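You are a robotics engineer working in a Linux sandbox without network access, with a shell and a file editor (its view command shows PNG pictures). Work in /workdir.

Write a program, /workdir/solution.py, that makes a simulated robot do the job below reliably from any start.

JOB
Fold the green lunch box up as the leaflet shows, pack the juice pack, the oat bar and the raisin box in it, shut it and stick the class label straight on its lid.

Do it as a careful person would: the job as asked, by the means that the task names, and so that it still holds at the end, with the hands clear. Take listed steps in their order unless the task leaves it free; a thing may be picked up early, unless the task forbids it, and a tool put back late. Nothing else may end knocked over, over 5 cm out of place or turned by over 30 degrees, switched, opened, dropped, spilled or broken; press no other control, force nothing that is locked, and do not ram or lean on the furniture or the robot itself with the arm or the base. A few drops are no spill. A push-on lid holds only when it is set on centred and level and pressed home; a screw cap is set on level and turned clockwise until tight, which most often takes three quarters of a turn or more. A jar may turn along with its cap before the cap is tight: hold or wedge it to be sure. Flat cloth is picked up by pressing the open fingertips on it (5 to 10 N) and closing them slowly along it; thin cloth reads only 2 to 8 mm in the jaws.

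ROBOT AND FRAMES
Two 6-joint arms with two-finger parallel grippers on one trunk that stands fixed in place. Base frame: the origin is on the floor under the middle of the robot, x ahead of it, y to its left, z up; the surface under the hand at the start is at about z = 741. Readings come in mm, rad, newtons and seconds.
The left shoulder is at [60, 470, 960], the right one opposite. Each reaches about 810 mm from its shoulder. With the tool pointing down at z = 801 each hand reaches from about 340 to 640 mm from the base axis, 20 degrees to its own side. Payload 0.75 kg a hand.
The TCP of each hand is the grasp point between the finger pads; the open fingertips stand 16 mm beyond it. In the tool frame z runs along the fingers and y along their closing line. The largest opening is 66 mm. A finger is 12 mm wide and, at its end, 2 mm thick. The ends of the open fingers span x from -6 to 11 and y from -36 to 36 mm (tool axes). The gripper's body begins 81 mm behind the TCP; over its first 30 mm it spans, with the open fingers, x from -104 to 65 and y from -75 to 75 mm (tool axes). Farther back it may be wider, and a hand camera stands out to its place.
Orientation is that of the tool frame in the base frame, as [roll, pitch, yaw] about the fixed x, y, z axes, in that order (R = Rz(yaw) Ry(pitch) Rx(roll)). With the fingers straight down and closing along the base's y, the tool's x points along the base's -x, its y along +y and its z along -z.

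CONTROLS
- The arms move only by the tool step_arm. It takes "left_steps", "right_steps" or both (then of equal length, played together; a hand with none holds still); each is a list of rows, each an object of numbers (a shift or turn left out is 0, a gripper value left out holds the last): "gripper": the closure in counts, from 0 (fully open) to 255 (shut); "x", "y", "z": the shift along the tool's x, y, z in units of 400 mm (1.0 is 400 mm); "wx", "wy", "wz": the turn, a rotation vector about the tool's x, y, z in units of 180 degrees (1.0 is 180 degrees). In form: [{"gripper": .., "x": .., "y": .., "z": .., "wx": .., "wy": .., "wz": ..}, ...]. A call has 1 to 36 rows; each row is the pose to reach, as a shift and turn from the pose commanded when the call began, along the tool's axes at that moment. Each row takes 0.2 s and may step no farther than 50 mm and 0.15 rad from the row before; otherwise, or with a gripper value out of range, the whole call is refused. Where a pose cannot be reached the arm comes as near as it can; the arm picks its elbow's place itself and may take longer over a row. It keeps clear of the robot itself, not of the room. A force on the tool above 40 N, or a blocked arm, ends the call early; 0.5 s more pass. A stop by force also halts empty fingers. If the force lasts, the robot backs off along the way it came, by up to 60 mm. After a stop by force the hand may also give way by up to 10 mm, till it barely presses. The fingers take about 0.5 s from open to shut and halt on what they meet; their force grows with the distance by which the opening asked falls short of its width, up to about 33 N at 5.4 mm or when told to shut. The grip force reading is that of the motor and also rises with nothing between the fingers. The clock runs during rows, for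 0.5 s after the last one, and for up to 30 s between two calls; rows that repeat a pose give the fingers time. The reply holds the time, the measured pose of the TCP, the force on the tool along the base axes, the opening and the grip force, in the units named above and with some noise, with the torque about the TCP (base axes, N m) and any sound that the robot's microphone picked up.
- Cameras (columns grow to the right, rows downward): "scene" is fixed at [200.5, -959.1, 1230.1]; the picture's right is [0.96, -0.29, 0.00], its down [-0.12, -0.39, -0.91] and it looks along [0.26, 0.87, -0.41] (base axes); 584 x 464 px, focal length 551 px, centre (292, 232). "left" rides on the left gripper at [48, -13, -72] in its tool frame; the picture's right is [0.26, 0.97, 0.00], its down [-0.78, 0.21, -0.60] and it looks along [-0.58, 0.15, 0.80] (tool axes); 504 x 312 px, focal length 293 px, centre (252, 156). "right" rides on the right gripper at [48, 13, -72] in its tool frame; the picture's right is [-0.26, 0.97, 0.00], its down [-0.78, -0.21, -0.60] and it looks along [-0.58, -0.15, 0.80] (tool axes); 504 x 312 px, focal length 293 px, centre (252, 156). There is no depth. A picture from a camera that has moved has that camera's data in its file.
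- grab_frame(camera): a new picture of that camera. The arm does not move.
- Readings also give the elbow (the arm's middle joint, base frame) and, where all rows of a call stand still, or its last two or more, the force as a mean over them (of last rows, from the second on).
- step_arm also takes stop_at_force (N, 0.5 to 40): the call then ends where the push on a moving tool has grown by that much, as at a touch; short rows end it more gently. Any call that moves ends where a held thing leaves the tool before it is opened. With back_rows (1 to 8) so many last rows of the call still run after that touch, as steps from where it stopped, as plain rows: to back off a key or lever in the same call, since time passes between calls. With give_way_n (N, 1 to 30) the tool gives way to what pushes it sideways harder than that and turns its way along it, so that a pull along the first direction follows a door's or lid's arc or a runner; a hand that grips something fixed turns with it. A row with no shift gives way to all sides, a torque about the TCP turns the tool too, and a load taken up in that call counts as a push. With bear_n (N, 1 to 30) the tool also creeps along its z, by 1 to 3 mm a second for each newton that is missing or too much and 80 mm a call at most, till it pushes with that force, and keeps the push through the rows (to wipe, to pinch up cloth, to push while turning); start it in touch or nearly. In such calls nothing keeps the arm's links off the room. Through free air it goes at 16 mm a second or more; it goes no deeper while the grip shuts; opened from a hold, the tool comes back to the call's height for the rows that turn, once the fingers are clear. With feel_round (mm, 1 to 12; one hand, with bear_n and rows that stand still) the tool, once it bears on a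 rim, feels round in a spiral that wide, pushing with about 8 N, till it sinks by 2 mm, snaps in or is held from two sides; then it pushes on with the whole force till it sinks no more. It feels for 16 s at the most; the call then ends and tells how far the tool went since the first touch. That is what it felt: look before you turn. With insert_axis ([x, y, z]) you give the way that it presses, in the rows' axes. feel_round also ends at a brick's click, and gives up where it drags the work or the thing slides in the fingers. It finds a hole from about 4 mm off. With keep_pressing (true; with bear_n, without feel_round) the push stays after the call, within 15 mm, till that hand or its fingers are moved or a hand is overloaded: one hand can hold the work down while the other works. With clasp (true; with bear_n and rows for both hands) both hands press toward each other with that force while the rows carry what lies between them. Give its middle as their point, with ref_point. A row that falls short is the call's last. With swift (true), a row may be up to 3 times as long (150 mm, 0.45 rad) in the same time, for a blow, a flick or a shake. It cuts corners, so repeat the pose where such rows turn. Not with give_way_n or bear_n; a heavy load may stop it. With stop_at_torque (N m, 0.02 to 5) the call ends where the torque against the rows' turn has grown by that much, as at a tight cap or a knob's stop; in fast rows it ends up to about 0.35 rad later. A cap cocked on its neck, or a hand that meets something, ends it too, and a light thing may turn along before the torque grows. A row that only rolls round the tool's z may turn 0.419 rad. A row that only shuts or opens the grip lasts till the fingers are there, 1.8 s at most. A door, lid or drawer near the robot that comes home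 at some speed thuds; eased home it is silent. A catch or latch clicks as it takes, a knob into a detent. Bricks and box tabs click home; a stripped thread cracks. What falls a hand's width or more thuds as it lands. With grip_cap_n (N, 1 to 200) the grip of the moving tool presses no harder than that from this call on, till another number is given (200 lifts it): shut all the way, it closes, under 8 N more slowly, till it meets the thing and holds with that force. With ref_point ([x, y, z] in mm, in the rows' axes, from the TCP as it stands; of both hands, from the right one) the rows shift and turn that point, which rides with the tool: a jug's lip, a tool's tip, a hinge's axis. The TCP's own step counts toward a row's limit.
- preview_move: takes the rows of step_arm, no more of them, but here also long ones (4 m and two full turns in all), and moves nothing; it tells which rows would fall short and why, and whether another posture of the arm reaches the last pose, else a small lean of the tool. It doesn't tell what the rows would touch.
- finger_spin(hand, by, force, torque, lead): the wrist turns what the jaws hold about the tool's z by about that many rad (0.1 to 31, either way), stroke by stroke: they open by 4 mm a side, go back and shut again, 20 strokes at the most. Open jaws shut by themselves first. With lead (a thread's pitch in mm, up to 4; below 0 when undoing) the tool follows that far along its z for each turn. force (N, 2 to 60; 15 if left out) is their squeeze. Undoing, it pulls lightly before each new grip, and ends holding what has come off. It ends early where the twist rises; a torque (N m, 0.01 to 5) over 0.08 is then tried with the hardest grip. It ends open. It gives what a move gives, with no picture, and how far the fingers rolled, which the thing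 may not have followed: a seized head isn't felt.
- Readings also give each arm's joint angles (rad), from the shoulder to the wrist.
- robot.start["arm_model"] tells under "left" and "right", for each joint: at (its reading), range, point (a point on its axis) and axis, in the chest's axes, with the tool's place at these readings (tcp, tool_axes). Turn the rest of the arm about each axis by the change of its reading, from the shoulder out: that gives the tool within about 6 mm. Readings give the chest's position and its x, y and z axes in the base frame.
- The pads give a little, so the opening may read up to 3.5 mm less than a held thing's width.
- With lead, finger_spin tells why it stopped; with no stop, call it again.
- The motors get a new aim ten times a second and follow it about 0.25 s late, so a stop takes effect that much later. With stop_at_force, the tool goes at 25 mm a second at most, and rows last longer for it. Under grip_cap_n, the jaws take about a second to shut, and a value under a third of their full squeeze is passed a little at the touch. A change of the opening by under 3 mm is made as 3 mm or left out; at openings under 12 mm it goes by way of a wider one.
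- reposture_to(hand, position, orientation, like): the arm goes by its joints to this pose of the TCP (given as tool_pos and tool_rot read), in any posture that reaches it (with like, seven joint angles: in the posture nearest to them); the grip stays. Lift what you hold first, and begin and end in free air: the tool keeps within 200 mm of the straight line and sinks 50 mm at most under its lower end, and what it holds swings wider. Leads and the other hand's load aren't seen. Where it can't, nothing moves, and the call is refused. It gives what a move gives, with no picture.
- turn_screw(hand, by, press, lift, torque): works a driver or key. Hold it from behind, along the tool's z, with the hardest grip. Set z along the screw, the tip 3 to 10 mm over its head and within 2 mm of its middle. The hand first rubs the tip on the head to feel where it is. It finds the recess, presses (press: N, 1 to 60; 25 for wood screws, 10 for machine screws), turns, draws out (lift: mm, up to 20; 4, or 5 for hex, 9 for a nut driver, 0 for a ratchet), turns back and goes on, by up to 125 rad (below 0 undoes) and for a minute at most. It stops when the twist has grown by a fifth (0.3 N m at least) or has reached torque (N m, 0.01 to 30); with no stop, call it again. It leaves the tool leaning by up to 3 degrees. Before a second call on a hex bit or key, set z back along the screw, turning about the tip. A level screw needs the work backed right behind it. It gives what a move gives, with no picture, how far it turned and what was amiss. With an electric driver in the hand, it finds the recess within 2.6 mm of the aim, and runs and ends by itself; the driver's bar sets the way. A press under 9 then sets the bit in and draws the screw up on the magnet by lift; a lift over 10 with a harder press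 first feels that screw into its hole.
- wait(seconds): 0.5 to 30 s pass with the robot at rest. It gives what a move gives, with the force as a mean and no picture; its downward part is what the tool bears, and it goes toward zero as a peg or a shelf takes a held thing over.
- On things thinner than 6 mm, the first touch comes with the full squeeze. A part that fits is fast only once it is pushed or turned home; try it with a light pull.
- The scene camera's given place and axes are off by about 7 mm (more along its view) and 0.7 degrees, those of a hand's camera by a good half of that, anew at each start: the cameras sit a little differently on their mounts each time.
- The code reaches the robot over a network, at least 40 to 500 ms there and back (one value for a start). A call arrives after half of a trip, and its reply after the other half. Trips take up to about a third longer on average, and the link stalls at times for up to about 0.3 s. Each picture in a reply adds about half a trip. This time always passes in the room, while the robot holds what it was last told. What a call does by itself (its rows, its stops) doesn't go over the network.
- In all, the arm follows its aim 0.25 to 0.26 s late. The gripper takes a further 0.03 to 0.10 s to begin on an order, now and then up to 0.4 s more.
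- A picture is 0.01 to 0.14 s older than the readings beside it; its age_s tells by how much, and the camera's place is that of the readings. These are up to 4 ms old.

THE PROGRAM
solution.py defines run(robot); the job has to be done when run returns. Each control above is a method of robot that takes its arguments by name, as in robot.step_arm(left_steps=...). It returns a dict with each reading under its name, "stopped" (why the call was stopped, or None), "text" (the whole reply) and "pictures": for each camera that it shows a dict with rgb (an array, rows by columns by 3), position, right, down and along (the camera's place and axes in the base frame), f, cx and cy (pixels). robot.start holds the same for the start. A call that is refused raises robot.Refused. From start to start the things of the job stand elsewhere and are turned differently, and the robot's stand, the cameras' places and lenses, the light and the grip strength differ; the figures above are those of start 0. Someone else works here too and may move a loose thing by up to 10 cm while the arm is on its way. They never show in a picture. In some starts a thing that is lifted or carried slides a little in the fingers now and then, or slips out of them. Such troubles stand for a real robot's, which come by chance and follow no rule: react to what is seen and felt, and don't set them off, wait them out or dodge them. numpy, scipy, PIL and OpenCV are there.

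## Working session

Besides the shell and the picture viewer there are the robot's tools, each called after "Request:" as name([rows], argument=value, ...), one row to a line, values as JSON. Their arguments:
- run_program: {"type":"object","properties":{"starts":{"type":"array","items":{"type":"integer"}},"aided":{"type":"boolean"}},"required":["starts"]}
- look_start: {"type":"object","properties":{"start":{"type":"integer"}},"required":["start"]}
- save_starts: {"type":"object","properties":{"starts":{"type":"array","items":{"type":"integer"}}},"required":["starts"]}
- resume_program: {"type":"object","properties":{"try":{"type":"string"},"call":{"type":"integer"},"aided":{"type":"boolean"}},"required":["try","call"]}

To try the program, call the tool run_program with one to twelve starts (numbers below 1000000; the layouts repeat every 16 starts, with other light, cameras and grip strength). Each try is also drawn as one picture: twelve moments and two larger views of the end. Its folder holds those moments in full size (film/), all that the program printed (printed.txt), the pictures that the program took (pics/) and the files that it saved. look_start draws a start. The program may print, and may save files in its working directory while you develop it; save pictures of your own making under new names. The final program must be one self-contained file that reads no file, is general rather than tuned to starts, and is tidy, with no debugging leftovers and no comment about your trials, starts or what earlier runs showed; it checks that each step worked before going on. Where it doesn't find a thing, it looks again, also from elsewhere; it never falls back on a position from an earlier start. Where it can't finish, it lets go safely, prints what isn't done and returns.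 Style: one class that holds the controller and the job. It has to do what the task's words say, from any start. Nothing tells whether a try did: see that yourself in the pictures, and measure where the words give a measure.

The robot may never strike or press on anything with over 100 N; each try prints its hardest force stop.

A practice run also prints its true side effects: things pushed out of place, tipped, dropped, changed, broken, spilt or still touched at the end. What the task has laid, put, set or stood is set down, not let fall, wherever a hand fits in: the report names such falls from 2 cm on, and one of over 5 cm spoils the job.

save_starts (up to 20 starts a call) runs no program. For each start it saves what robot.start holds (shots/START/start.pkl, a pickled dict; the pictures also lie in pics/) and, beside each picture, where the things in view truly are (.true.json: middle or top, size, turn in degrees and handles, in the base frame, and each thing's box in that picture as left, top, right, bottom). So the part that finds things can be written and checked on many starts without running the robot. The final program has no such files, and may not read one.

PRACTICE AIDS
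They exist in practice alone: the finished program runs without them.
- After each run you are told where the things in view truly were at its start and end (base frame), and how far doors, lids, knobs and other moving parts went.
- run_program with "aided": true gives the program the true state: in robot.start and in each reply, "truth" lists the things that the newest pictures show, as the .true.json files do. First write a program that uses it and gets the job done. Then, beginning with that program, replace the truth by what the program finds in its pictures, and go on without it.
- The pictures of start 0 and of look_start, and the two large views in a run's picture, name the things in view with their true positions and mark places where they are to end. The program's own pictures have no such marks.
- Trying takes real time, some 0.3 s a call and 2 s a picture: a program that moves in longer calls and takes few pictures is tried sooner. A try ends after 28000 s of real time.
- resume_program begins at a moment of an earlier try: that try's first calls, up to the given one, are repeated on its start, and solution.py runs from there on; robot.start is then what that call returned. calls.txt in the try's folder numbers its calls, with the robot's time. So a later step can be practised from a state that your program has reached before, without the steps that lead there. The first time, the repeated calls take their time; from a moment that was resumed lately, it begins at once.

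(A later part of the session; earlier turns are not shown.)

Request:
run_program(starts=[21,4,5,22,34,40,42,44], aided=true)

```text
start 21: the program ran to its end; ended at 1277 s after 594 calls; force stops 0; side effects: none; picture: runs/132_start21/film.png
truly, at the start (base frame, mm): green lunch box middle [339.0, 361.0, 749.0], turned -39.0 degrees; juice pack middle [656.0, 225.0, 763.0], turned 80.0 degrees; green lunch box inside top [341.0, 365.0, 751.0], turned -39.0 degrees; oat bar middle [691.0, 366.0, 756.0], turned -83.0 degrees; raisin box middle [554.0, 603.0, 757.0], turned -116.0 degrees; class label middle [141.0, 721.0, 823.0], turned -24.0 degrees; label feeder middle [158.0, 760.0, 785.0], turned -24.0 degrees; green lunch box right front ear middle [379.0, 223.0, 749.0], turned to -0.0 degrees (shut 90.0, open 0.0); green lunch box front wall middle [286.0, 298.0, 749.0], turned to 0.0 degrees (shut 90.0, open 0.0); green lunch box right inner wall middle [487.0, 240.0, 749.0], turned to 0.0 degrees (shut 90.0, open 0.0); green lunch box right wall top middle [462.0, 260.0, 749.0], turned to 0.0 degrees (shut 90.0, open 0.0); green lunch box right outer wall middle [437.0, 280.0, 749.0], turned to -0.0 degrees (shut 90.0, open 0.0); green lunch box left lid wing middle [360.0, 558.0, 749.0], turned to 0.0 degrees (shut 90.0, open 0.0); leaflet middle [560.0, 798.0, 880.0], turned -28.0 degrees; green lunch box left inner wall middle [191.0, 483.0, 749.0], turned to 0.0 degrees (shut 90.0, open 0.0)
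truly, at the end (base frame, mm): green lunch box middle [427.0, 426.0, 749.0], turned 87.0 degrees; juice pack middle [656.0, 225.0, 763.0], turned 80.0 degrees; green lunch box inside top [423.0, 426.0, 751.0], turned 87.0 degrees; oat bar middle [691.0, 366.0, 756.0], turned -83.0 degrees; raisin box middle [558.0, 608.0, 757.0], turned -117.0 degrees; green lunch box tuck flap middle [365.0, 429.0, 937.0], turned to 0.0 degrees (shut 90.0, open 0.0); green lunch box lid middle [369.0, 429.0, 860.0], turned to -0.3 degrees (shut 90.0, open 0.0); green lunch box right lid wing middle [374.0, 537.0, 860.0], turned to 0.3 degrees (shut 90.0, open 0.0); green lunch box left lid wing middle [359.0, 322.0, 860.0], turned to -10.9 degrees (shut 90.0, open 0.0); green lunch box back wall middle [372.0, 429.0, 778.0], turned to 87.8 degrees (shut 90.0, open 0.0); green lunch box right back ear middle [401.0, 525.0, 778.0], turned to 83.6 degrees (shut 90.0, open 0.0); green lunch box right inner wall middle [436.0, 590.0, 815.0], turned to 0.7 degrees (shut 90.0, open 0.0); green lunch box left wall top middle [422.0, 331.0, 808.0], turned to 76.6 degrees (shut 90.0, open 0.0); green lunch box right wall top middle [435.0, 568.0, 793.0], turned to 0.6 degrees (shut 90.0, open 0.0); green lunch box right outer wall middle [433.0, 545.0, 770.0], turned to 44.7 degrees (shut 90.0, open 0.0); green lunch box right front ear middle [464.0, 522.0, 778.0], turned to 83.9 degrees (shut 90.0, open 0.0)
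truly, parts that move: green lunch box right front ear turns from 90 (shut) to 0 (open) degrees: -0 at the start, -40.4 to 141.2 on the way, 83.9 at the end; green lunch box front wall turns from 90 (shut) to 0 (open) degrees: 0 at the start, -2.1 to 151.3 on the way, 88.1 at the end; green lunch box right inner wall turns from 90 (shut) to 0 (open) degrees: 0 at the start, 0 to 1.4 on the way, 0.7 at the end; green lunch box right wall top turns from 90 (shut) to 0 (open) degrees: 0 at the start, 0 to 1.3 on the way, 0.6 at the end; green lunch box right outer wall turns from 90 (shut) to 0 (open) degrees: -0 at the start, -0 to 90.9 on the way, 44.7 at the end; green lunch box left lid wing turns from 90 (shut) to 0 (open) degrees: 0 at the start, -24 to 1.4 on the way, -10.9 at the end; green lunch box left inner wall turns from 90 (shut) to 0 (open) degrees: 0 at the start, 0 to 114 on the way, 102.5 at the end; green lunch box left back ear turns from 90 (shut) to 0 (open) degrees: 0 at the start, -4.3 to 128.7 on the way, 89.5 at the end

start 4: the program ran to its end; ended at 1672 s after 812 calls; force stops 0; side effects: none; picture: runs/132_start4/film.png
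truly, at the start (base frame, mm): green lunch box middle [355.0, -97.0, 744.0], turned -100.0 degrees; juice pack middle [627.0, -315.0, 758.0], turned 110.0 degrees; green lunch box inside top [359.0, -98.0, 746.0], turned -100.0 degrees; oat bar middle [361.0, -508.0, 751.0], turned -81.0 degrees; raisin box middle [355.0, -367.0, 752.0], turned -63.0 degrees; class label middle [623.0, 246.0, 818.0], turned -86.0 degrees; green lunch box left outer wall middle [377.0, 29.0, 744.0], turned to -0.0 degrees (shut 90.0, open 0.0); green lunch box left wall top middle [382.0, 60.0, 744.0], turned to 0.0 degrees (shut 90.0, open 0.0); green lunch box left front ear middle [295.0, 33.0, 744.0], turned to -0.0 degrees (shut 90.0, open 0.0); green lunch box left inner wall middle [387.0, 92.0, 744.0], turned to 0.0 degrees (shut 90.0, open 0.0); green lunch box right inner wall middle [323.0, -286.0, 744.0], turned to 0.0 degrees (shut 90.0, open 0.0); green lunch box right wall top middle [329.0, -255.0, 744.0], turned to 0.0 degrees (shut 90.0, open 0.0); green lunch box left back ear middle [456.0, 6.0, 744.0], turned to 0.0 degrees (shut 90.0, open 0.0); green lunch box right outer wall middle [334.0, -223.0, 744.0], turned to -0.0 degrees (shut 90.0, open 0.0); green lunch box front wall middle [274.0, -83.0, 744.0], turned to -0.0 degrees (shut 90.0, open 0.0); green lunch box right back ear middle [416.0, -228.0, 744.0], turned to 0.0 degrees (shut 90.0, open 0.0)
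truly, at the end (base frame, mm): green lunch box middle [408.0, -316.0, 744.0], turned -147.0 degrees; juice pack middle [361.0, -348.0, 761.0], turned 26.0 degrees; class label middle [623.0, 246.0, 818.0], turned -86.0 degrees; green lunch box right lid wing middle [333.0, -361.0, 814.0], turned to 88.0 degrees (shut 90.0, open 0.0); green lunch box lid middle [413.0, -323.0, 832.0], turned to 54.7 degrees (shut 90.0, open 0.0); green lunch box right inner wall middle [331.0, -365.0, 775.0], turned to 101.0 degrees (shut 90.0, open 0.0); green lunch box tuck flap middle [376.0, -267.0, 852.0], turned to 52.8 degrees (shut 90.0, open 0.0); green lunch box back wall middle [437.0, -361.0, 773.0], turned to 91.3 degrees (shut 90.0, open 0.0); green lunch box front wall middle [379.0, -271.0, 773.0], turned to 91.0 degrees (shut 90.0, open 0.0); green lunch box left lid wing middle [480.0, -265.0, 814.0], turned to 88.0 degrees (shut 90.0, open 0.0); green lunch box left wall top middle [488.0, -264.0, 803.0], turned to 81.7 degrees (shut 90.0, open 0.0); green lunch box left inner wall middle [485.0, -266.0, 775.0], turned to 97.6 degrees (shut 90.0, open 0.0); green lunch box left back ear middle [504.0, -289.0, 771.0], turned to 89.5 degrees (shut 90.0, open 0.0); green lunch box left outer wall middle [491.0, -262.0, 774.0], turned to 89.6 degrees (shut 90.0, open 0.0); green lunch box left front ear middle [472.0, -239.0, 772.0], turned to 89.5 degrees (shut 90.0, open 0.0)
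truly, parts that move: green lunch box left outer wall turns from 90 (shut) to 0 (open) degrees: -0 at the start, -0.2 to 91.5 on the way, 89.6 at the end; green lunch box left wall top turns from 90 (shut) to 0 (open) degrees: 0 at the start, -0.1 to 94.8 on the way, 81.7 at the end; green lunch box left front ear turns from 90 (shut) to 0 (open) degrees: -0 at the start, -17.4 to 142.7 on the way, 89.5 at the end; green lunch box left inner wall turns from 90 (shut) to 0 (open) degrees: 0 at the start, -0.3 to 104.1 on the way, 97.6 at the end; green lunch box right inner wall turns from 90 (shut) to 0 (open) degrees: 0 at the start, 0 to 119.6 on the way, 101 at the end; green lunch box right wall top turns from 90 (shut) to 0 (open) degrees: 0 at the start, 0 to 79.6 on the way, 78.1 at the end; green lunch box left back ear turns from 90 (shut) to 0 (open) degrees: 0 at the start, -1.5 to 127.4 on the way, 89.5 at the end; green lunch box right outer wall turns from 90 (shut) to 0 (open) degrees: -0 at the start, -0 to 90.7 on the way, 89.6 at the end

start 5: the program ran to its end; ended at 1330 s after 671 calls; force stops 0; side effects: none; picture: runs/132_start5/film.png
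truly, at the start (base frame, mm): green lunch box middle [324.0, 430.0, 745.0], turned -39.0 degrees; juice pack middle [641.0, 294.0, 759.0], turned 80.0 degrees; green lunch box inside top [326.0, 434.0, 747.0], turned -39.0 degrees; oat bar middle [676.0, 435.0, 752.0], turned -83.0 degrees; raisin box middle [539.0, 672.0, 753.0], turned -116.0 degrees; class label middle [126.0, 790.0, 819.0], turned -24.0 degrees; green lunch box back wall middle [376.0, 495.0, 745.0], turned to -0.0 degrees (shut 90.0, open 0.0); green lunch box front wall middle [271.0, 367.0, 745.0], turned to 0.0 degrees (shut 90.0, open 0.0); green lunch box right outer wall middle [422.0, 349.0, 745.0], turned to -0.0 degrees (shut 90.0, open 0.0); green lunch box right back ear middle [467.0, 418.0, 745.0], turned to 0.0 degrees (shut 90.0, open 0.0); green lunch box right wall top middle [447.0, 329.0, 745.0], turned to 0.0 degrees (shut 90.0, open 0.0); green lunch box lid middle [428.0, 557.0, 745.0], turned to -0.0 degrees (shut 90.0, open 0.0); green lunch box right front ear middle [363.0, 292.0, 745.0], turned to -0.0 degrees (shut 90.0, open 0.0); green lunch box left outer wall middle [225.0, 511.0, 745.0], turned to -0.0 degrees (shut 90.0, open 0.0); green lunch box left back ear middle [284.0, 569.0, 745.0], turned to 0.0 degrees (shut 90.0, open 0.0); green lunch box right lid wing middle [512.0, 489.0, 745.0], turned to 0.0 degrees (shut 90.0, open 0.0)
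truly, at the end (base frame, mm): class label middle [339.0, 519.0, 803.0], turned 88.0 degrees; green lunch box lid middle [333.0, 509.0, 801.0], turned to 91.5 degrees (shut 90.0, open 0.0); green lunch box left wall top middle [329.0, 414.0, 804.0], turned to 81.1 degrees (shut 90.0, open 0.0); green lunch box back wall middle [280.0, 511.0, 775.0], turned to 91.0 degrees (shut 90.0, open 0.0); green lunch box left lid wing middle [329.0, 421.0, 780.0], turned to 89.0 degrees (shut 90.0, open 0.0); green lunch box left inner wall middle [329.0, 417.0, 776.0], turned to 98.1 degrees (shut 90.0, open 0.0); green lunch box right wall top middle [338.0, 604.0, 804.0], turned to 83.6 degrees (shut 90.0, open 0.0); green lunch box left outer wall middle [329.0, 410.0, 775.0], turned to 89.6 degrees (shut 90.0, open 0.0); green lunch box tuck flap middle [385.0, 506.0, 773.0], turned to 88.1 degrees (shut 90.0, open 0.0); green lunch box front wall middle [388.0, 506.0, 774.0], turned to 89.2 degrees (shut 90.0, open 0.0); green lunch box right lid wing middle [336.0, 596.0, 780.0], turned to 89.0 degrees (shut 90.0, open 0.0); green lunch box right inner wall middle [337.0, 600.0, 776.0], turned to 95.6 degrees (shut 90.0, open 0.0); green lunch box right outer wall middle [338.0, 607.0, 775.0], turned to 89.6 degrees (shut 90.0, open 0.0)
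truly, parts that move: green lunch box back wall turns from 90 (shut) to 0 (open) degrees: -0 at the start, -0.1 to 138.2 on the way, 91 at the end; green lunch box front wall turns from 90 (shut) to 0 (open) degrees: 0 at the start, -1.7 to 150.6 on the way, 89.2 at the end; green lunch box right outer wall turns from 90 (shut) to 0 (open) degrees: -0 at the start, -0 to 91.3 on the way, 89.6 at the end; green lunch box right back ear turns from 90 (shut) to 0 (open) degrees: 0 at the start, -1.2 to 128.4 on the way, 89.5 at the end; green lunch box right wall top turns from 90 (shut) to 0 (open) degrees: 0 at the start, 0 to 98.2 on the way, 83.6 at the end; green lunch box lid turns from 90 (shut) to 0 (open) degrees: -0 at the start, -6.9 to 91.5 on the way, 91.5 at the end; green lunch box right front ear turns from 90 (shut) to 0 (open) degrees: -0 at the start, -37.7 to 140.2 on the way, 89.5 at the end; green lunch box left outer wall turns from 90 (shut) to 0 (open) degrees: -0 at the start, -0 to 91.3 on the way, 89.6 at the end

start 22: the program ran to its end; ended at 1528 s after 735 calls; force stops 0; side effects: none; picture: runs/132_start22/film.png
truly, at the start (base frame, mm): green lunch box middle [303.0, 394.0, 749.0], turned -57.0 degrees; juice pack middle [553.0, 234.0, 762.0], turned -85.0 degrees; green lunch box inside top [306.0, 396.0, 750.0], turned -57.0 degrees; oat bar middle [669.0, 338.0, 756.0], turned -128.0 degrees; raisin box middle [620.0, 452.0, 756.0], turned 28.0 degrees; class label middle [132.0, 709.0, 823.0], turned -31.0 degrees; green lunch box right front ear middle [299.0, 250.0, 749.0], turned to -0.0 degrees (shut 90.0, open 0.0); green lunch box right inner wall middle [407.0, 233.0, 749.0], turned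 to 0.0 degrees (shut 90.0, open 0.0); green lunch box right wall top middle [390.0, 260.0, 749.0], turned to 0.0 degrees (shut 90.0, open 0.0); green lunch box back wall middle [372.0, 439.0, 749.0], turned to -0.0 degrees (shut 90.0, open 0.0); green lunch box left back ear middle [307.0, 538.0, 749.0], turned to 0.0 degrees (shut 90.0, open 0.0); green lunch box left outer wall middle [233.0, 501.0, 749.0], turned to -0.0 degrees (shut 90.0, open 0.0); green lunch box right outer wall middle [372.0, 287.0, 749.0], turned to -0.0 degrees (shut 90.0, open 0.0); green lunch box lid middle [441.0, 484.0, 749.0], turned to -0.0 degrees (shut 90.0, open 0.0); green lunch box left lid wing middle [382.0, 575.0, 749.0], turned to 0.0 degrees (shut 90.0, open 0.0); green lunch box left wall top middle [216.0, 528.0, 749.0], turned to 0.0 degrees (shut 90.0, open 0.0)
truly, at the end (base frame, mm): class label middle [444.0, 581.0, 807.0], turned -18.0 degrees; green lunch box left wall top middle [344.0, 615.0, 807.0], turned to 82.5 degrees (shut 90.0, open 0.0); green lunch box front wall middle [418.0, 534.0, 778.0], turned to 89.4 degrees (shut 90.0, open 0.0); green lunch box left lid wing middle [352.0, 614.0, 783.0], turned to 89.0 degrees (shut 90.0, open 0.0); green lunch box tuck flap middle [419.0, 537.0, 777.0], turned to 88.1 degrees (shut 90.0, open 0.0); green lunch box lid middle [435.0, 586.0, 804.0], turned to 91.5 degrees (shut 90.0, open 0.0); green lunch box left inner wall middle [348.0, 614.0, 779.0], turned to 96.7 degrees (shut 90.0, open 0.0); green lunch box left outer wall middle [341.0, 616.0, 778.0], turned to 89.6 degrees (shut 90.0, open 0.0); green lunch box right wall top middle [525.0, 556.0, 807.0], turned to 82.9 degrees (shut 90.0, open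 0.0); green lunch box right lid wing middle [518.0, 559.0, 783.0], turned to 89.0 degrees (shut 90.0, open 0.0); green lunch box right inner wall middle [521.0, 557.0, 779.0], turned to 96.3 degrees (shut 90.0, open 0.0); green lunch box right outer wall middle [528.0, 555.0, 778.0], turned to 89.6 degrees (shut 90.0, open 0.0); label feeder middle [154.0, 746.0, 785.0], turned -31.0 degrees
truly, parts that move: green lunch box right front ear turns from 90 (shut) to 0 (open) degrees: -0 at the start, -17.7 to 143.5 on the way, 89.5 at the end; green lunch box right inner wall turns from 90 (shut) to 0 (open) degrees: 0 at the start, 0 to 99.9 on the way, 96.3 at the end; green lunch box right wall top turns from 90 (shut) to 0 (open) degrees: 0 at the start, 0 to 98 on the way, 82.9 at the end; green lunch box back wall turns from 90 (shut) to 0 (open) degrees: -0 at the start, -0.1 to 140.9 on the way, 91 at the end; green lunch box left back ear turns from 90 (shut) to 0 (open) degrees: 0 at the start, -1.3 to 129 on the way, 89.5 at the end; green lunch box left outer wall turns from 90 (shut) to 0 (open) degrees: -0 at the start, -0.2 to 92.3 on the way, 89.6 at the end; green lunch box right outer wall turns from 90 (shut) to 0 (open) degrees: -0 at the start, -2 to 91.6 on the way, 89.6 at the end; green lunch box lid turns from 90 (shut) to 0 (open) degrees: -0 at the start, -2.6 to 91.5 on the way, 91.5 at the end

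start 34: the program ran to its end; ended at 1609 s after 759 calls; force stops 0; side effects: none; picture: runs/132_start34/film.png
truly, at the start (base frame, mm): green lunch box middle [280.0, 12.0, 740.0], turned -60.0 degrees; juice pack middle [321.0, -346.0, 753.0], turned -39.0 degrees; green lunch box inside top [284.0, 14.0, 741.0], turned -60.0 degrees; oat bar middle [562.0, -133.0, 747.0], turned -51.0 degrees; raisin box middle [554.0, -297.0, 747.0], turned 53.0 degrees; class label middle [430.0, 363.0, 813.0], turned -98.0 degrees; green lunch box right inner wall middle [377.0, -154.0, 740.0], turned to 0.0 degrees (shut 90.0, open 0.0); green lunch box left back ear middle [291.0, 155.0, 740.0], turned to 0.0 degrees (shut 90.0, open 0.0); green lunch box right wall top middle [361.0, -126.0, 740.0], turned to 0.0 degrees (shut 90.0, open 0.0); green lunch box back wall middle [352.0, 54.0, 740.0], turned to -0.0 degrees (shut 90.0, open 0.0); green lunch box left lid wing middle [368.0, 188.0, 740.0], turned to 0.0 degrees (shut 90.0, open 0.0); green lunch box right front ear middle [270.0, -132.0, 740.0], turned to -0.0 degrees (shut 90.0, open 0.0); green lunch box lid middle [422.0, 95.0, 740.0], turned to -0.0 degrees (shut 90.0, open 0.0); green lunch box right outer wall middle [345.0, -99.0, 740.0], turned to -0.0 degrees (shut 90.0, open 0.0); green lunch box left outer wall middle [216.0, 122.0, 740.0], turned to -0.0 degrees (shut 90.0, open 0.0); green lunch box left wall top middle [200.0, 150.0, 740.0], turned to 0.0 degrees (shut 90.0, open 0.0)
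truly, at the end (base frame, mm): green lunch box middle [412.0, -23.0, 740.0], turned 150.0 degrees; class label middle [403.0, -11.0, 797.0], turned 152.0 degrees; label feeder middle [473.0, 357.0, 776.0], turned -98.0 degrees
truly, parts that move: green lunch box right inner wall turns from 90 (shut) to 0 (open) degrees: 0 at the start, 0 to 99.2 on the way, 94.9 at the end; green lunch box left back ear turns from 90 (shut) to 0 (open) degrees: 0 at the start, -6.8 to 109.6 on the way, 89.5 at the end; green lunch box right wall top turns from 90 (shut) to 0 (open) degrees: 0 at the start, 0 to 98.1 on the way, 84.4 at the end; green lunch box back wall turns from 90 (shut) to 0 (open) degrees: -0 at the start, -0.1 to 140.6 on the way, 91.1 at the end; green lunch box left lid wing turns from 90 (shut) to 0 (open) degrees: 0 at the start, -24.1 to 138.8 on the way, 89 at the end; green lunch box right front ear turns from 90 (shut) to 0 (open) degrees: -0 at the start, -14.3 to 142 on the way, 89.5 at the end; green lunch box lid turns from 90 (shut) to 0 (open) degrees: -0 at the start, -1.9 to 91.5 on the way, 91.5 at the end; green lunch box right outer wall turns from 90 (shut) to 0 (open) degrees: -0 at the start, -1.8 to 91.8 on the way, 89.5 at the end

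start 40: the program ran to its end; ended at 1192 s after 588 calls; force stops 0; side effects: none; picture: runs/132_start40/film.png
truly, at the start (base frame, mm): green lunch box middle [424.0, 144.0, 733.0], turned -81.0 degrees; juice pack middle [398.0, -207.0, 746.0], turned -101.0 degrees; green lunch box inside top [428.0, 144.0, 734.0], turned -81.0 degrees; oat bar middle [669.0, -127.0, 740.0], turned 177.0 degrees; raisin box middle [550.0, -76.0, 740.0], turned 85.0 degrees; class label middle [511.0, 490.0, 806.0], turned -110.0 degrees; green lunch box left outer wall middle [405.0, 270.0, 733.0], turned to -0.0 degrees (shut 90.0, open 0.0); green lunch box left wall top middle [400.0, 302.0, 733.0], turned to 0.0 degrees (shut 90.0, open 0.0); green lunch box left back ear middle [487.0, 273.0, 733.0], turned to 0.0 degrees (shut 90.0, open 0.0); green lunch box left inner wall middle [395.0, 333.0, 733.0], turned to 0.0 degrees (shut 90.0, open 0.0); green lunch box left front ear middle [325.0, 249.0, 733.0], turned to -0.0 degrees (shut 90.0, open 0.0); green lunch box back wall middle [506.0, 156.0, 733.0], turned to -0.0 degrees (shut 90.0, open 0.0); green lunch box left lid wing middle [571.0, 276.0, 733.0], turned to 0.0 degrees (shut 90.0, open 0.0); green lunch box front wall middle [342.0, 131.0, 733.0], turned to 0.0 degrees (shut 90.0, open 0.0); green lunch box lid middle [587.0, 169.0, 733.0], turned to -0.0 degrees (shut 90.0, open 0.0); label feeder middle [551.0, 475.0, 769.0], turned -110.0 degrees
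truly, at the end (base frame, mm): green lunch box middle [491.0, 256.0, 733.0], turned 170.0 degrees; juice pack middle [398.0, -207.0, 746.0], turned -101.0 degrees; green lunch box inside top [490.0, 252.0, 734.0], turned 170.0 degrees; oat bar middle [669.0, -127.0, 740.0], turned 177.0 degrees; raisin box middle [558.0, -78.0, 740.0], turned 77.0 degrees; green lunch box right inner wall middle [341.0, 283.0, 800.0], turned to 20.5 degrees (shut 90.0, open 0.0); green lunch box right lid wing middle [374.0, 218.0, 844.0], turned to 1.1 degrees (shut 90.0, open 0.0); green lunch box right wall top middle [346.0, 282.0, 769.0], turned to 27.6 degrees (shut 90.0, open 0.0); green lunch box right front ear middle [401.0, 304.0, 761.0], turned to 84.0 degrees (shut 90.0, open 0.0); green lunch box right outer wall middle [371.0, 278.0, 749.0], turned to 35.0 degrees (shut 90.0, open 0.0); green lunch box tuck flap middle [482.0, 205.0, 919.0], turned to 21.1 degrees (shut 90.0, open 0.0); green lunch box right back ear middle [389.0, 242.0, 761.0], turned to 81.5 degrees (shut 90.0, open 0.0); green lunch box front wall middle [501.0, 310.0, 761.0], turned to 88.9 degrees (shut 90.0, open 0.0); green lunch box lid middle [481.0, 199.0, 843.0], turned to -0.1 degrees (shut 90.0, open 0.0); green lunch box back wall middle [481.0, 202.0, 762.0], turned to 87.8 degrees (shut 90.0, open 0.0)
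truly, parts that move: green lunch box left outer wall turns from 90 (shut) to 0 (open) degrees: -0 at the start, -1.9 to 91.7 on the way, 89.6 at the end; green lunch box left wall top turns from 90 (shut) to 0 (open) degrees: 0 at the start, 0 to 82 on the way, 80.5 at the end; green lunch box left back ear turns from 90 (shut) to 0 (open) degrees: 0 at the start, -5.2 to 109.9 on the way, 89.5 at the end; green lunch box left inner wall turns from 90 (shut) to 0 (open) degrees: 0 at the start, 0 to 122.7 on the way, 98.6 at the end; green lunch box left front ear turns from 90 (shut) to 0 (open) degrees: -0 at the start, -11.9 to 141.5 on the way, 89.5 at the end; green lunch box back wall turns from 90 (shut) to 0 (open) degrees: -0 at the start, -0 to 139.8 on the way, 87.8 at the end; green lunch box left lid wing turns from 90 (shut) to 0 (open) degrees: 0 at the start, -20.2 to 1.1 on the way, -8.5 at the end; green lunch box front wall turns from 90 (shut) to 0 (open) degrees: 0 at the start, 0 to 141.1 on the way, 88.9 at the end

start 42: the program ran to its end; ended at 1703 s after 892 calls; force stops 0; side effects: none; picture: runs/132_start42/film.png
truly, at the start (base frame, mm): green lunch box middle [315.0, 122.0, 740.0], turned -68.0 degrees; juice pack middle [552.0, -302.0, 753.0], turned -115.0 degrees; green lunch box inside top [318.0, 123.0, 741.0], turned -68.0 degrees; oat bar middle [538.0, -85.0, 747.0], turned 72.0 degrees; raisin box middle [387.0, -218.0, 747.0], turned 89.0 degrees; class label middle [387.0, 443.0, 814.0], turned -52.0 degrees; green lunch box left back ear middle [347.0, 262.0, 740.0], turned to 0.0 degrees (shut 90.0, open 0.0); green lunch box back wall middle [392.0, 152.0, 740.0], turned to -0.0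 degrees (shut 90.0, open 0.0); green lunch box left outer wall middle [268.0, 240.0, 740.0], turned to -0.0 degrees (shut 90.0, open 0.0); green lunch box left lid wing middle [428.0, 283.0, 740.0], turned to 0.0 degrees (shut 90.0, open 0.0); green lunch box lid middle [467.0, 182.0, 740.0], turned to -0.0 degrees (shut 90.0, open 0.0); green lunch box left wall top middle [256.0, 270.0, 740.0], turned to 0.0 degrees (shut 90.0, open 0.0); green lunch box left inner wall middle [244.0, 300.0, 740.0], turned to 0.0 degrees (shut 90.0, open 0.0); green lunch box front wall middle [238.0, 91.0, 740.0], turned to 0.0 degrees (shut 90.0, open 0.0); green lunch box right back ear middle [434.0, 42.0, 740.0], turned to 0.0 degrees (shut 90.0, open 0.0); green lunch box tuck flap middle [540.0, 211.0, 740.0], turned to -0.0 degrees (shut 90.0, open 0.0)
truly, at the end (base frame, mm): class label middle [438.0, 72.0, 797.0], turned -160.0 degrees; label feeder middle [420.0, 469.0, 776.0], turned -52.0 degrees
truly, parts that move: green lunch box left back ear turns from 90 (shut) to 0 (open) degrees: 0 at the start, -6.1 to 131.7 on the way, 89.5 at the end; green lunch box back wall turns from 90 (shut) to 0 (open) degrees: -0 at the start, -0 to 139.3 on the way, 91 at the end; green lunch box left outer wall turns from 90 (shut) to 0 (open) degrees: -0 at the start, -0 to 90.9 on the way, 89.6 at the end; green lunch box left lid wing turns from 90 (shut) to 0 (open) degrees: 0 at the start, -0.7 to 139.6 on the way, 89 at the end; green lunch box lid turns from 90 (shut) to 0 (open) degrees: -0 at the start, -0.9 to 91.5 on the way, 91.5 at the end; green lunch box left wall top turns from 90 (shut) to 0 (open) degrees: 0 at the start, 0 to 84.3 on the way, 82.7 at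 the end; green lunch box left inner wall turns from 90 (shut) to 0 (open) degrees: 0 at the start, 0 to 117 on the way, 96.5 at the end; green lunch box front wall turns from 90 (shut) to 0 (open) degrees: 0 at the start, -1.9 to 144.5 on the way, 89.3 at the end

start 44: the program ran to its end; ended at 1747 s after 853 calls; force stops 0; side effects: none; picture: runs/132_start44/film.png
truly, at the start (base frame, mm): green lunch box middle [399.0, 52.0, 751.0], turned -55.0 degrees; juice pack middle [422.0, -405.0, 764.0], turned -49.0 degrees; green lunch box inside top [402.0, 54.0, 752.0], turned -55.0 degrees; oat bar middle [562.0, -264.0, 758.0], turned 146.0 degrees; raisin box middle [434.0, -242.0, 758.0], turned 93.0 degrees; class label middle [422.0, 388.0, 825.0], turned -91.0 degrees; green lunch box left outer wall middle [325.0, 156.0, 751.0], turned to -0.0 degrees (shut 90.0, open 0.0); green lunch box left front ear middle [263.0, 101.0, 751.0], turned to -0.0 degrees (shut 90.0, open 0.0); green lunch box left wall top middle [306.0, 182.0, 751.0], turned to 0.0 degrees (shut 90.0, open 0.0); green lunch box front wall middle [331.0, 4.0, 751.0], turned to 0.0 degrees (shut 90.0, open 0.0); green lunch box left back ear middle [396.0, 196.0, 751.0], turned to 0.0 degrees (shut 90.0, open 0.0); green lunch box left inner wall middle [288.0, 208.0, 751.0], turned to 0.0 degrees (shut 90.0, open 0.0); green lunch box back wall middle [466.0, 100.0, 751.0], turned to -0.0 degrees (shut 90.0, open 0.0); green lunch box right front ear middle [401.0, -92.0, 751.0], turned to -0.0 degrees (shut 90.0, open 0.0); green lunch box left lid wing middle [470.0, 235.0, 751.0], turned to 0.0 degrees (shut 90.0, open 0.0); green lunch box right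 outer wall middle [472.0, -52.0, 751.0], turned to -0.0 degrees (shut 90.0, open 0.0)
truly, at the end (base frame, mm): class label middle [409.0, 102.0, 809.0], turned -173.0 degrees; label feeder middle [464.0, 387.0, 787.0], turned -91.0 degrees; green lunch box left wall top middle [299.0, 87.0, 809.0], turned to 82.9 degrees (shut 90.0, open 0.0)
truly, parts that move: green lunch box left outer wall turns from 90 (shut) to 0 (open) degrees: -0 at the start, -0 to 91.9 on the way, 89.6 at the end; green lunch box left front ear turns from 90 (shut) to 0 (open) degrees: -0 at the start, -13.6 to 140.9 on the way, 89.5 at the end; green lunch box left wall top turns from 90 (shut) to 0 (open) degrees: 0 at the start, 0 to 98.5 on the way, 82.9 at the end; green lunch box front wall turns from 90 (shut) to 0 (open) degrees: 0 at the start, 0 to 142.9 on the way, 89.3 at the end; green lunch box left back ear turns from 90 (shut) to 0 (open) degrees: 0 at the start, -1.7 to 129.5 on the way, 89.5 at the end; green lunch box left inner wall turns from 90 (shut) to 0 (open) degrees: 0 at the start, -0.1 to 101 on the way, 96.3 at the end; green lunch box back wall turns from 90 (shut) to 0 (open) degrees: -0 at the start, -0.1 to 139.3 on the way, 91.1 at the end; green lunch box right front ear turns from 90 (shut) to 0 (open) degrees: -0 at the start, -16.5 to 139.3 on the way, 89.5 at the end
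```

```bash
cd /workdir/dev; N=6 ./sum.sh 132
```

```text
# 132_start21: lift-rfe lift-rfe drag f f lift-lbe slide b lfe rfe slide lbe rbe ro ro slide lo lo right lock-lw lock-lw 
Not done: folding the box
# 132_start22: lift-rfe take-ob take-ob set-oba take-rb set-rba take-jp set-jpa tow f f lift-rbe slide b lfe rfe rbe ro drag lbe ro slide lo lo right lock-lw lock-rw take-jp pack-jp take-rb pack-rb take-ob pack-ob lw rw slide lw rw f shut drag take-l stick press 
find0 9 feeder 70 0.86 [-6.7 19.6 -6.8] -1
Setback in folding the box: stopped in row 3 (left hand): the held thing left the tool; the commanded pose is 
The label lies on the lid, 1 degrees from straight.
# 132_start34: f f f f take-rb set-rba take-jp set-jpa take-ob set-oba drag lift-rfe f f lift-lbe lift-lbe slide b lfe lbe lo rfe slide lo rbe slide ro ro right lock-lw lock-rw take-jp pack-jp take-rb pack-rb take-ob pack-ob lw rw slide f shut drag take-l stick press 
find16 535 juice pack 50 0.73 [ 3.3  0.8 -5.1] 0
The label lies on the lid, 1 degrees from straight.
# 132_start4: lift-lfe lift-lfe f drag slide f lift-rbe lift-rbe lift-rbe slide b lfe slide lbe rfe drag lo lo drag drag rbe slide ro ro right lock-rw slide lock-lw take-jp pack-jp slide take-rb pack-rb take-ob pack-ob rw lw slide lw f shut 
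find0 9 feeder 70 0.86 [-0.5 -6.9 -2.8] -10
find10 596 juice pack 50 0.70 [ 2.6 -3.5 -6.2] -1
find16 653 oat bar 50 0.69 [-1.3 -3.3 -5.8] -1
Setback in shutting the lid: there is no room to fold the flap
Setback in shutting the lid: there is no room to fold the flap
Setback in shutting the lid: there is no room to fold the flap
Not done: shutting the lid
# 132_start40: lift-rfe lift-rfe lift-lfe f slide f lift-lbe lift-lbe slide b lfe rfe slide rbe slide ro ro slide lbe lo slide lo right slide right lock-lw lock-rw slide lock-rw 
Setback in folding the box: the hand cannot get there to lock the left wall
Not done: folding the box
# 132_start42: lift-rfe lift-rfe drag f f f f f take-jp set-jpa take-rb set-rba take-ob set-oba tow slide f lift-lbe lift-lbe slide b slide lfe rfe slide rbe ro slide lbe lo lo ro drag right lock-lw slide lock-rw take-jp pack-jp take-rb pack-rb take-ob pack-ob lw rw slide rw f shut drag take-l stick press 
find0 9 feeder 70 0.91 [-6.8 -7.8  2.7] -6
find4 42 juice pack 70 0.91 [16.2 -0.3 -0.9] -2
find7 52 feeder 70 0.91 [14.8  4.4 -1.9] -1
find9 143 juice pack 50 0.83 [14.9 -2.3 -1.5] -2
find11 156 raisin box 50 0.67 [-9.2  2.2 -1.5] -2
  ! 275 left hand out of reach, approached as far as the arm can: row 1 (row 1: the arm would meet the robot's
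# 132_start44: f f f f f take-jp take-jp set-jpa take-ob set-oba take-rb set-rba lift-rfe f f slide lift-rbe lift-rbe slide b lfe rfe slide lbe lo lo drag rbe slide ro slide ro right lock-rw slide lock-lw take-jp pack-jp take-rb pack-rb take-ob pack-ob lw rw slide lw rw f shut drag take-l stick press 
Setback in folding the box: stopped in row 3 (right hand): the held thing left the tool; the commanded pose is
find24 635 oat bar 50 0.70 [ 2.2 -1.5 -4.1] 1
The label lies on the lid, 1 degrees from straight.
# 132_start5: lift-rfe lift-rfe lift-rfe lift-rfe drag f f lift-lbe lift-lbe b lfe rfe slide lbe rbe slide lo ro ro slide lo right lock-lw lock-rw take-jp pack-jp take-rb pack-rb take-ob pack-ob lw rw f shut take-l stick press 
find0 9 feeder 70 0.80 [-11.6  10.5  -1.1] -1
find10 487 juice pack 50 0.72 [-0.9  3.1 -5.8] 0
The label lies on the lid, 1 degrees from straight.
```

```bash
cd /workdir/runs; tail -4 132_start42/out.txt | cut -c1-150; for s in 21 40; do echo "#### $s"; awk '/^DO.* right back wall/{p=1} p' 132_start$s/out.txt | cut -c1-150 | head -75; done
```

```text
obs102 877 sl ok 72/75 mv 2 0  | ba=91 lid=92 fl=88 lt=83 lw=89 rt=83 ri=96 rw=89
DO 874 t1679 press label down l 25 180 @434 54 18 r559/67
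  items cla [12. -1. 62.] -0 t2;
== MARK end 892 t 1703.1 cpu 268
#### 21
DO 278 t630 right back wall l 32 left 1 @409 420 84 r353/92
obs49 289 sl ok 132/137 mv 1 2  | d[3.8 2.2 2.2] 0.1 t0 lfe=81 lbe=79 lt=1 lw=-11 rfe=83
  = 291 t652 w65.9 p0 box 4 2 0 0 ba=81 lbe=79
obs50 294 sl ok 194/203 mv 1 0 lbe:78 rbe:81 | d[2.8 1.9 2.2] -0.0 t0 lfe=81 rfe=83
DO 291 t655 lock left wall l 22 1 @409 422 86 r352/94
  > 298 t661 w2.7 p0 box 6 2 0 1 ba=78 lfe=83 lbe=82 lo=63 lt=5 li=4
obs51 300 sl ok 115/125 mv 6 -0 lo:62 lt:7 | d[0.2 1.1 3.2] 0.2 t1 fl=0 lfe=83 lbe=82 lo=63 lt=5 rfe=83
  > 302 t665 w2.7 p0 box -4 1 0 0 lfe=89 lbe=89 lo=88 lt=34 li=16
  > 304 t666 w3.0 p8 box -4 1 0 0 lt=42
  > 306 t667 w8.6 p8 box -3 1 0 0 lbe=93 lo=90 lt=46 li=14
  > 308 t669 w13.2 p8 box -3 1 0 0 lt=55
  > 310 t670 w18.1 p8 box -3 1 0 0 lbe=95 lt=61 li=19
  > 312 t672 w25.9 p8 box -1 -1 0 0 li=16
  > 314 t674 w32.7 p8 box 0 -1 0 0 lt=66
  > 316 t676 w36.7 p8 box 1 -1 0 0 fr=82 lt=68
  > 318 t677 w36.7 p8 box 1 -1 0 0 lfe=91 lbe=98 lt=72 li=20
  > 320 t681 w5.9 p8 box 4 -8 1 0 lfe=89 lbe=91 lo=86 lt=78 li=18
  > 322 t682 w6.2 p3 box 5 -9 1 0 lbe=88 lt=76 li=14
  > 324 t684 w6.2 p3 box 6 -10 1 0 lo=84 lt=78
  > 326 t688 w61.6 p3 box 9 -7 1 0 lo=82 lt=80
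  > 328 t690 w61.8 p3 box 9 -7 1 0 lt=78 li=23
  > 330 t692 w61.8 p3 box 9 -8 1 0 lbe=92 lo=85 lt=64 li=52
  > 332 t694 w45.4 p3 box 4 -10 1 0 ba=80 lbe=91 lt=65
  > 334 t695 w45.4 p8 box 4 -10 1 0 lbe=94 lo=88 lt=62 li=60
  > 336 t697 w41.6 p8 box -1 -9 1 0 lbe=89 lt=76
  > 338 t698 w41.9 p0 box -3 -9 0 0 li=55
  > 340 t700 w32.7 p0 box -2 -11 1 0 li=72
  > 342 t702 w10.3 p10 box 2 -12 1 0 lo=90 lt=69 li=109
  > 344 t706 w14.6 p10 box 2 -13 1 0 ba=82 lt=73 li=107
  > 346 t710 w8.4 p10 box 2 -11 0 0 lt=66 li=114
  > 348 t711 w12.7 p0 box -3 -14 1 0 lt=68 li=108 rbe=78
  > 350 t717 w8.6 p0 box -2 -15 1 0 li=111
  > 355 t729 w8.9 p21 box -1 -17 1 0 lt=73 li=107
  > 357 t737 w9.2 p22 box -1 -18 1 0 lt=76 li=104
  > 359 t745 w10.5 p23 box -1 -18 1 0 lt=79 li=101
  > 361 t753 w12.7 p25 box -0 -18 1 0 fr=84
  > 363 t761 w16.2 p26 box -0 -17 1 0 ba=84 lt=81 li=99 rbe=80
  > 371 t787 w25.1 p29 box 0 -16 0 0 fr=85
  > 379 t806 w29.2 p10 box 1 -18 1 4 ba=85 lt=78 li=102
  > 383 t810 w24.3 p10 box 1 -18 2 3 lt=75 li=105
  > 387 t813 w17.8 p10 box 1 -19 2 3 rbe=82
  > 395 t820 w8.9 p10 box -1 -17 0 2 li=107
  > 397 t822 w8.4 p10 box -0 -17 0 2 lt=73
  > 401 t825 w14.3 p0 box -0 -17 0 0 fr=87
  > 408 t838 w8.6 p21 box -2 -19 1 0 ba=87
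  > 414 t862 w12.4 p25 box -2 -19 1 0 lt=76 li=105
  > 418 t878 w18.6 p27 box -2 -19 1 0 rbe=83
  > 467 t971 w12.7 p25 box -1 -20 1 0 lt=78 li=103
obs52 563 sl ok 105/131 mv 18 1 fr:85 ba:86 lo:88 lw:-10 | d[ 0.8 -0.9  2.2] 0.6 t0 fr=88 ba=88 fl=0 lbe=90 lo=90 lt=77 li=102 rbe=84 rw=0
obs53 566 sll ok 272/296 mv 4 0 fr:88 fl:3 lo:90 lt:74 li:18 rfe:82 | d[3.3 1.7 2.1] 0.4 t0 fl=0 lbe=90 lt=77 li=102 rfe=84 rbe=84 rw=0
obs54 569 sll ok 341/378 mv 0 0 lfe:81 lt:76 | d[3.2 1.9 2.1] 0.4 t0 li=102 rfe=84 rbe=84
  = 571 t1216 w65.9 p0 box 3 2 0 0 ro=45
obs55 574 sl ok 136/150 mv 0 -0  | d[3.2 1.6 2.1] 0.4 t0 li=102 rfe=84 rbe=84
DO 571 t1228 lock left wall l 22 1 @428 423 87 r371/94
obs56 585 sl ok 175/197 mv 1 0 lbe:80 lo:87 rbe:85 | d[2.4 2.  2.1] 0.2 t0 lo=90 lt=77 li=102 rfe=84
obs57 588 sll ok 325/355 mv 0 -0  | d[2.7 2.  2.1] 0.3 t0 fl=0 lt=77 li=102 ri=1
obs58 591 sll ok 354/385 mv 0 -0  | d[2.9 2.  2. ] 0.3 t0 fl=0 lt=77 li=102
  = 593 t1264 w65.9 p0 box 3 2 0 0
Not done: folding the box
Not done: packing the juice pack
Not done: packing the raisin box
Not done: packing the oat bar
Not done: shutting the lid
Not done: sticking the label on
Not done: pressing the label down
== MARK end 594 t 1276.9 cpu 183
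#### 40
DO 363 t854 right back wall l 32 left -1 @427 142 -90 r492/-48
obs64 377 sll ok 250/261 mv 10 4 lbe:74 lo:43 rfe:83 | d[-4.3 -1.8  2.1] 0.4 t0 fl=-0 lt=1 rbe=77 ro=45 rt=1 ri=1
  = 379 t879 w65.9 p0 box -4 -2 0 0 ba=80 lbe=75 lo=42
Setback in folding the box: the hand cannot get there to lock the left wall
obs65 383 sl ok 162/167 mv 1 -0  | d[-5.2 -1.5  2.1] 0.4 t0 fl=-0 rbe=77 ro=45 rt=1 ri=1
obs66 387 sl ok 110/112 mv 1 -0  | d[-4.5 -1.5  2.1] 0.6 t0 rbe=77 ro=45 rt=1 ri=1
DO 384 t896 slide box l [81 87] 28 0 -1 @435 137 -86 r502/-44
obs67 394 sl ok 138/142 mv 3 0 fr:84 ba:76 | d[-1.1 -4.7  2.1] 0.4 t0 lfe=84 rbe=77 ro=45 rt=1 ri=1
obs68 398 sl ok 105/111 mv 1 -0  | d[-0.1 -3.9  2.2] 0.5 t0 rbe=77 rt=1 ri=1
DO 395 t915 right back wall l 32 right 1 @535 141 -126 r578/-91
obs69 406 sl ok 126/132 mv 7 -2  | d[ 0.4 -3.4  2.2] 0.6 t0 fr=84 lid=-1 lfe=84 rbe=77 rt=1 ri=1
  = 408 t936 w65.9 p0 box 0 -3 1 0 fr=84
obs70 411 sl ok 132/138 mv 2 0  | d[-1.2 -3.1  2.3] 0.1 t0 fr=84 lid=-1 lt=1
DO 408 t940 lock left wall l 22 -1 @539 144 -127 r579/-93
  > 413 t944 w30.0 p0 box -1 -3 0 0 lbe=74 lo=39
  > 415 t947 w2.0 p0 box 0 -2 1 1 ba=73 lbe=79 lo=63 lt=5 li=5
obs71 417 sl ok 80/85 mv 3 1 ba:77 | d[ 0.8 -5.1  3.3] -0.0 t1 fr=84 ba=73 lid=-1 lbe=79 lo=63 lt=5 li=5
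  > 419 t951 w2.0 p0 box -4 -6 -1 0 lfe=89 lbe=89 lo=89 lt=24 li=26
  > 421 t952 w2.0 p8 box -4 -6 -1 0 lt=27
  > 423 t954 w8.6 p8 box -3 -7 -1 0 lbe=93 lt=38
  > 425 t955 w13.7 p8 box -3 -7 -1 0 lt=47
  > 427 t956 w17.6 p8 box -3 -7 -1 0 lbe=97 lt=56
  > 429 t958 w26.1 p8 box -1 -5 -1 0 lt=58 li=24
  > 431 t960 w32.8 p8 box 0 -6 -1 0 lbe=95 lt=61
  > 433 t962 w36.7 p8 box 2 -7 -1 0 lt=65 li=26
  > 435 t964 w36.7 p8 box 2 -7 -1 0 lbe=96 li=33
  > 437 t965 w36.7 p6 box 2 -5 -1 0 lbe=94 li=26
  > 439 t969 w7.8 p6 box 7 -14 1 0 lbe=87 lo=82 lt=70
  > 441 t971 w7.8 p6 box 7 -13 0 0 li=29
  > 445 t978 w62.4 p6 box 6 -14 0 0 lt=60 li=48
  > 447 t979 w62.4 p6 box 6 -14 0 0 lo=85 lt=54 li=63
  > 451 t983 w42.1 p6 box -1 -14 0 0 lbe=89 lo=88 li=81
  > 455 t986 w33.9 p3 box -0 -12 -1 0 lt=50 li=96
  > 457 t987 w33.9 p6 box -0 -12 -1 0 li=98
  > 459 t990 w15.6 p10 box -0 -11 -2 0 ba=75 lo=90 li=118
  > 461 t994 w13.7 p10 box 1 -12 -1 1 ba=77 lt=57 li=123
  > 463 t998 w8.2 p10 box 1 -12 -1 0 ba=79
  > 465 t999 w13.3 p0 box -4 -16 -1 1 lt=53
  > 467 t1001 w8.2 p0 box -0 -17 -1 1 lt=58
  > 469 t1002 w8.2 p20 box -0 -19 -1 0 li=121
  > 472 t1012 w8.6 p21 box 1 -20 -1 0 ba=81 lt=62 li=118
  > 474 t1020 w9.0 p22 box 1 -20 -1 0 lt=65 li=115
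  > 476 t1029 w10.5 p23 box 0 -22 0 0 lt=68 li=112
  > 478 t1037 w13.7 p25 box 0 -22 0 0 lt=73 li=107
  > 480 t1045 w16.8 p26 box 0 -22 0 0 ba=83 lt=79 li=101 rbe=79
  ! 481 heard: click, click
  > 482 t1053 w19.9 p27 box 0 -22 0 0 lt=82 li=98
  > 486 t1063 w42.5 p14 box 1 -21 0 0 fr=87 ba=87 rbe=82
obs72 491 sl ok 117/124 mv 17 0  | d[-2.2 -5.1  2.2] -0.2 t0 fr=88 ba=87 lid=-1 rbe=83
  = 493 t1066 w65.5 p0 box -2 -5 0 0
obs73 496 sl ok 160/165 mv 1 -0 ri:1 | d[-1.1 -4.2  2.3] 0.1 t0 fr=88 ba=87 lid=-1 rbe=83 rt=1
DO 493 t1071 lock right wall l 22 1 @525 147 -126 r566/-91
  > 498 t1074 w30.0 p0 box -1 -4 0 0 ro=44
  > 500 t1077 w2.7 p0 box -4 -4 0 0 rfe=86 rbe=86 ro=64 rt=5 ri=5
obs74 502 sl ok 66/68 mv 6 1 ro:63 ri:7 | d[ 1.9 -3.4  2.2] -0.6 t0 fr=88 ba=87 rfe=86 rbe=86 ri=5
  > 504 t1081 w2.0 p0 box 7 -2 -8 5 fl=20 rbe=90 ro=90 rt=12 ri=38
  > 506 t1082 w2.0 p8 box 7 -2 -8 4 rt=14
  > 508 t1084 w9.4 p8 box 4 6 -13 0 rt=18 ri=44
  > 510 t1086 w12.9 p8 box 4 7 -13 0 rt=23 ri=46
  > 512 t1087 w18.3 p8 box 4 6 -13 0 rt=28 ri=51
  > 514 t1089 w25.7 p8 box 0 9 -13 0 lid=-3 fl=18 ri=42
  > 516 t1090 w27.7 p14 box 0 9 -13 0 ro=87 rt=44 ri=52
  > 518 t1092 w32.4 p14 box 1 10 -15 0 lid=-4 ro=90 rt=51
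  > 520 t1094 w32.4 p7 box 1 12 -16 0 rt=48 ri=48
  > 522 t1095 w36.3 p7 box 1 18 -20 0 fl=15
  > 524 t1096 w36.3 p5 box 1 22 -21 0 ro=88 rt=46 ri=46
  > 526 t1098 w36.3 p5 box 0 25 -22 0 lid=-8 rt=49 ri=48
  > 528 t1102 w6.6 p5 box 0 25 -23 0 lid=-2 rbe=88 ro=78 ri=49
  > 530 t1103 w6.6 p8 box 0 25 -23 0 lid=-4 fl=23 ro=76 rt=53
  > 532 t1105 w6.6 p8 box -42 40 -19 0 lid=-1 fl=37 rbe=82 ro=39 rt=55
  > 534 t1110 w62.0 p8 box -47 41 -20 0 fl=21 rt=61
  > 536 t1112 w62.0 p8 box -50 43 -22 0 rbe=78 ro=27 rt=70
  > 538 t1113 w62.0 p2 box -68 54 -21 0 rt=49 ri=35
  > 540 t1114 w62.0 p2 box -70 54 -22 0 ro=29 rt=47 ri=33
  > 542 t1116 w44.9 p2 box -70 54 -22 0 rbe=82 ro=41 rt=38 ri=28
```

```bash
cd /workdir/dev; cat pv.py | head -20; python3 pv.py 132_start40 3 0.7 500 504 514 526 532 540
```

```text
# pv.py run cols scale n... : logged pictures by call number -> /tmp/m.png ; optional crop x0,y0,x1,y1 in CROP
import sys,glob,os,cv2,numpy as np
d=min(glob.glob(f'/workdir/runs/{sys.argv[1]}*'),key=len); cols=int(sys.argv[2]); k=float(sys.argv[3])
F=sorted(glob.glob(d+'/pics/*.png'),key=lambda f:int(f.split('/')[-1].split('_')[0])); K=[int(l.split()[0]) for l in open(d+'/calls.txt') if 'grab_frame' in l]
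ims=[]
for n in map(int,sys.argv[4:]):
    n=min(K[-len(F):],key=lambda m:abs(m-n)); im=cv2.imread(F[K.index(n)-len(K)])
    if os.environ.get('CROP') and im.shape[0]>400: x0,y0,x1,y1=map(int,os.environ['CROP'].split(',')); im=im[y0:y1,x0:x1]
    im=cv2.resize(im,None,fx=k,fy=k,interpolation=cv2.INTER_CUBIC if k>1 else cv2.INTER_AREA); cv2.putText(im,str(n),(2,12),0,.45,(0,255,255),1); ims.append(im)
h=max(i.shape[0] for i in ims);w=max(i.shape[1] for i in ims)
W=np.zeros((h*((len(ims)+cols-1)//cols),w*min(cols,len(ims)),3),np.uint8)
for k,i in enumerate(ims): W[h*(k//cols):][:i.shape[0],w*(k%cols):][:,:i.shape[1]]=i
cv2.imwrite('/tmp/m.png',W)
```

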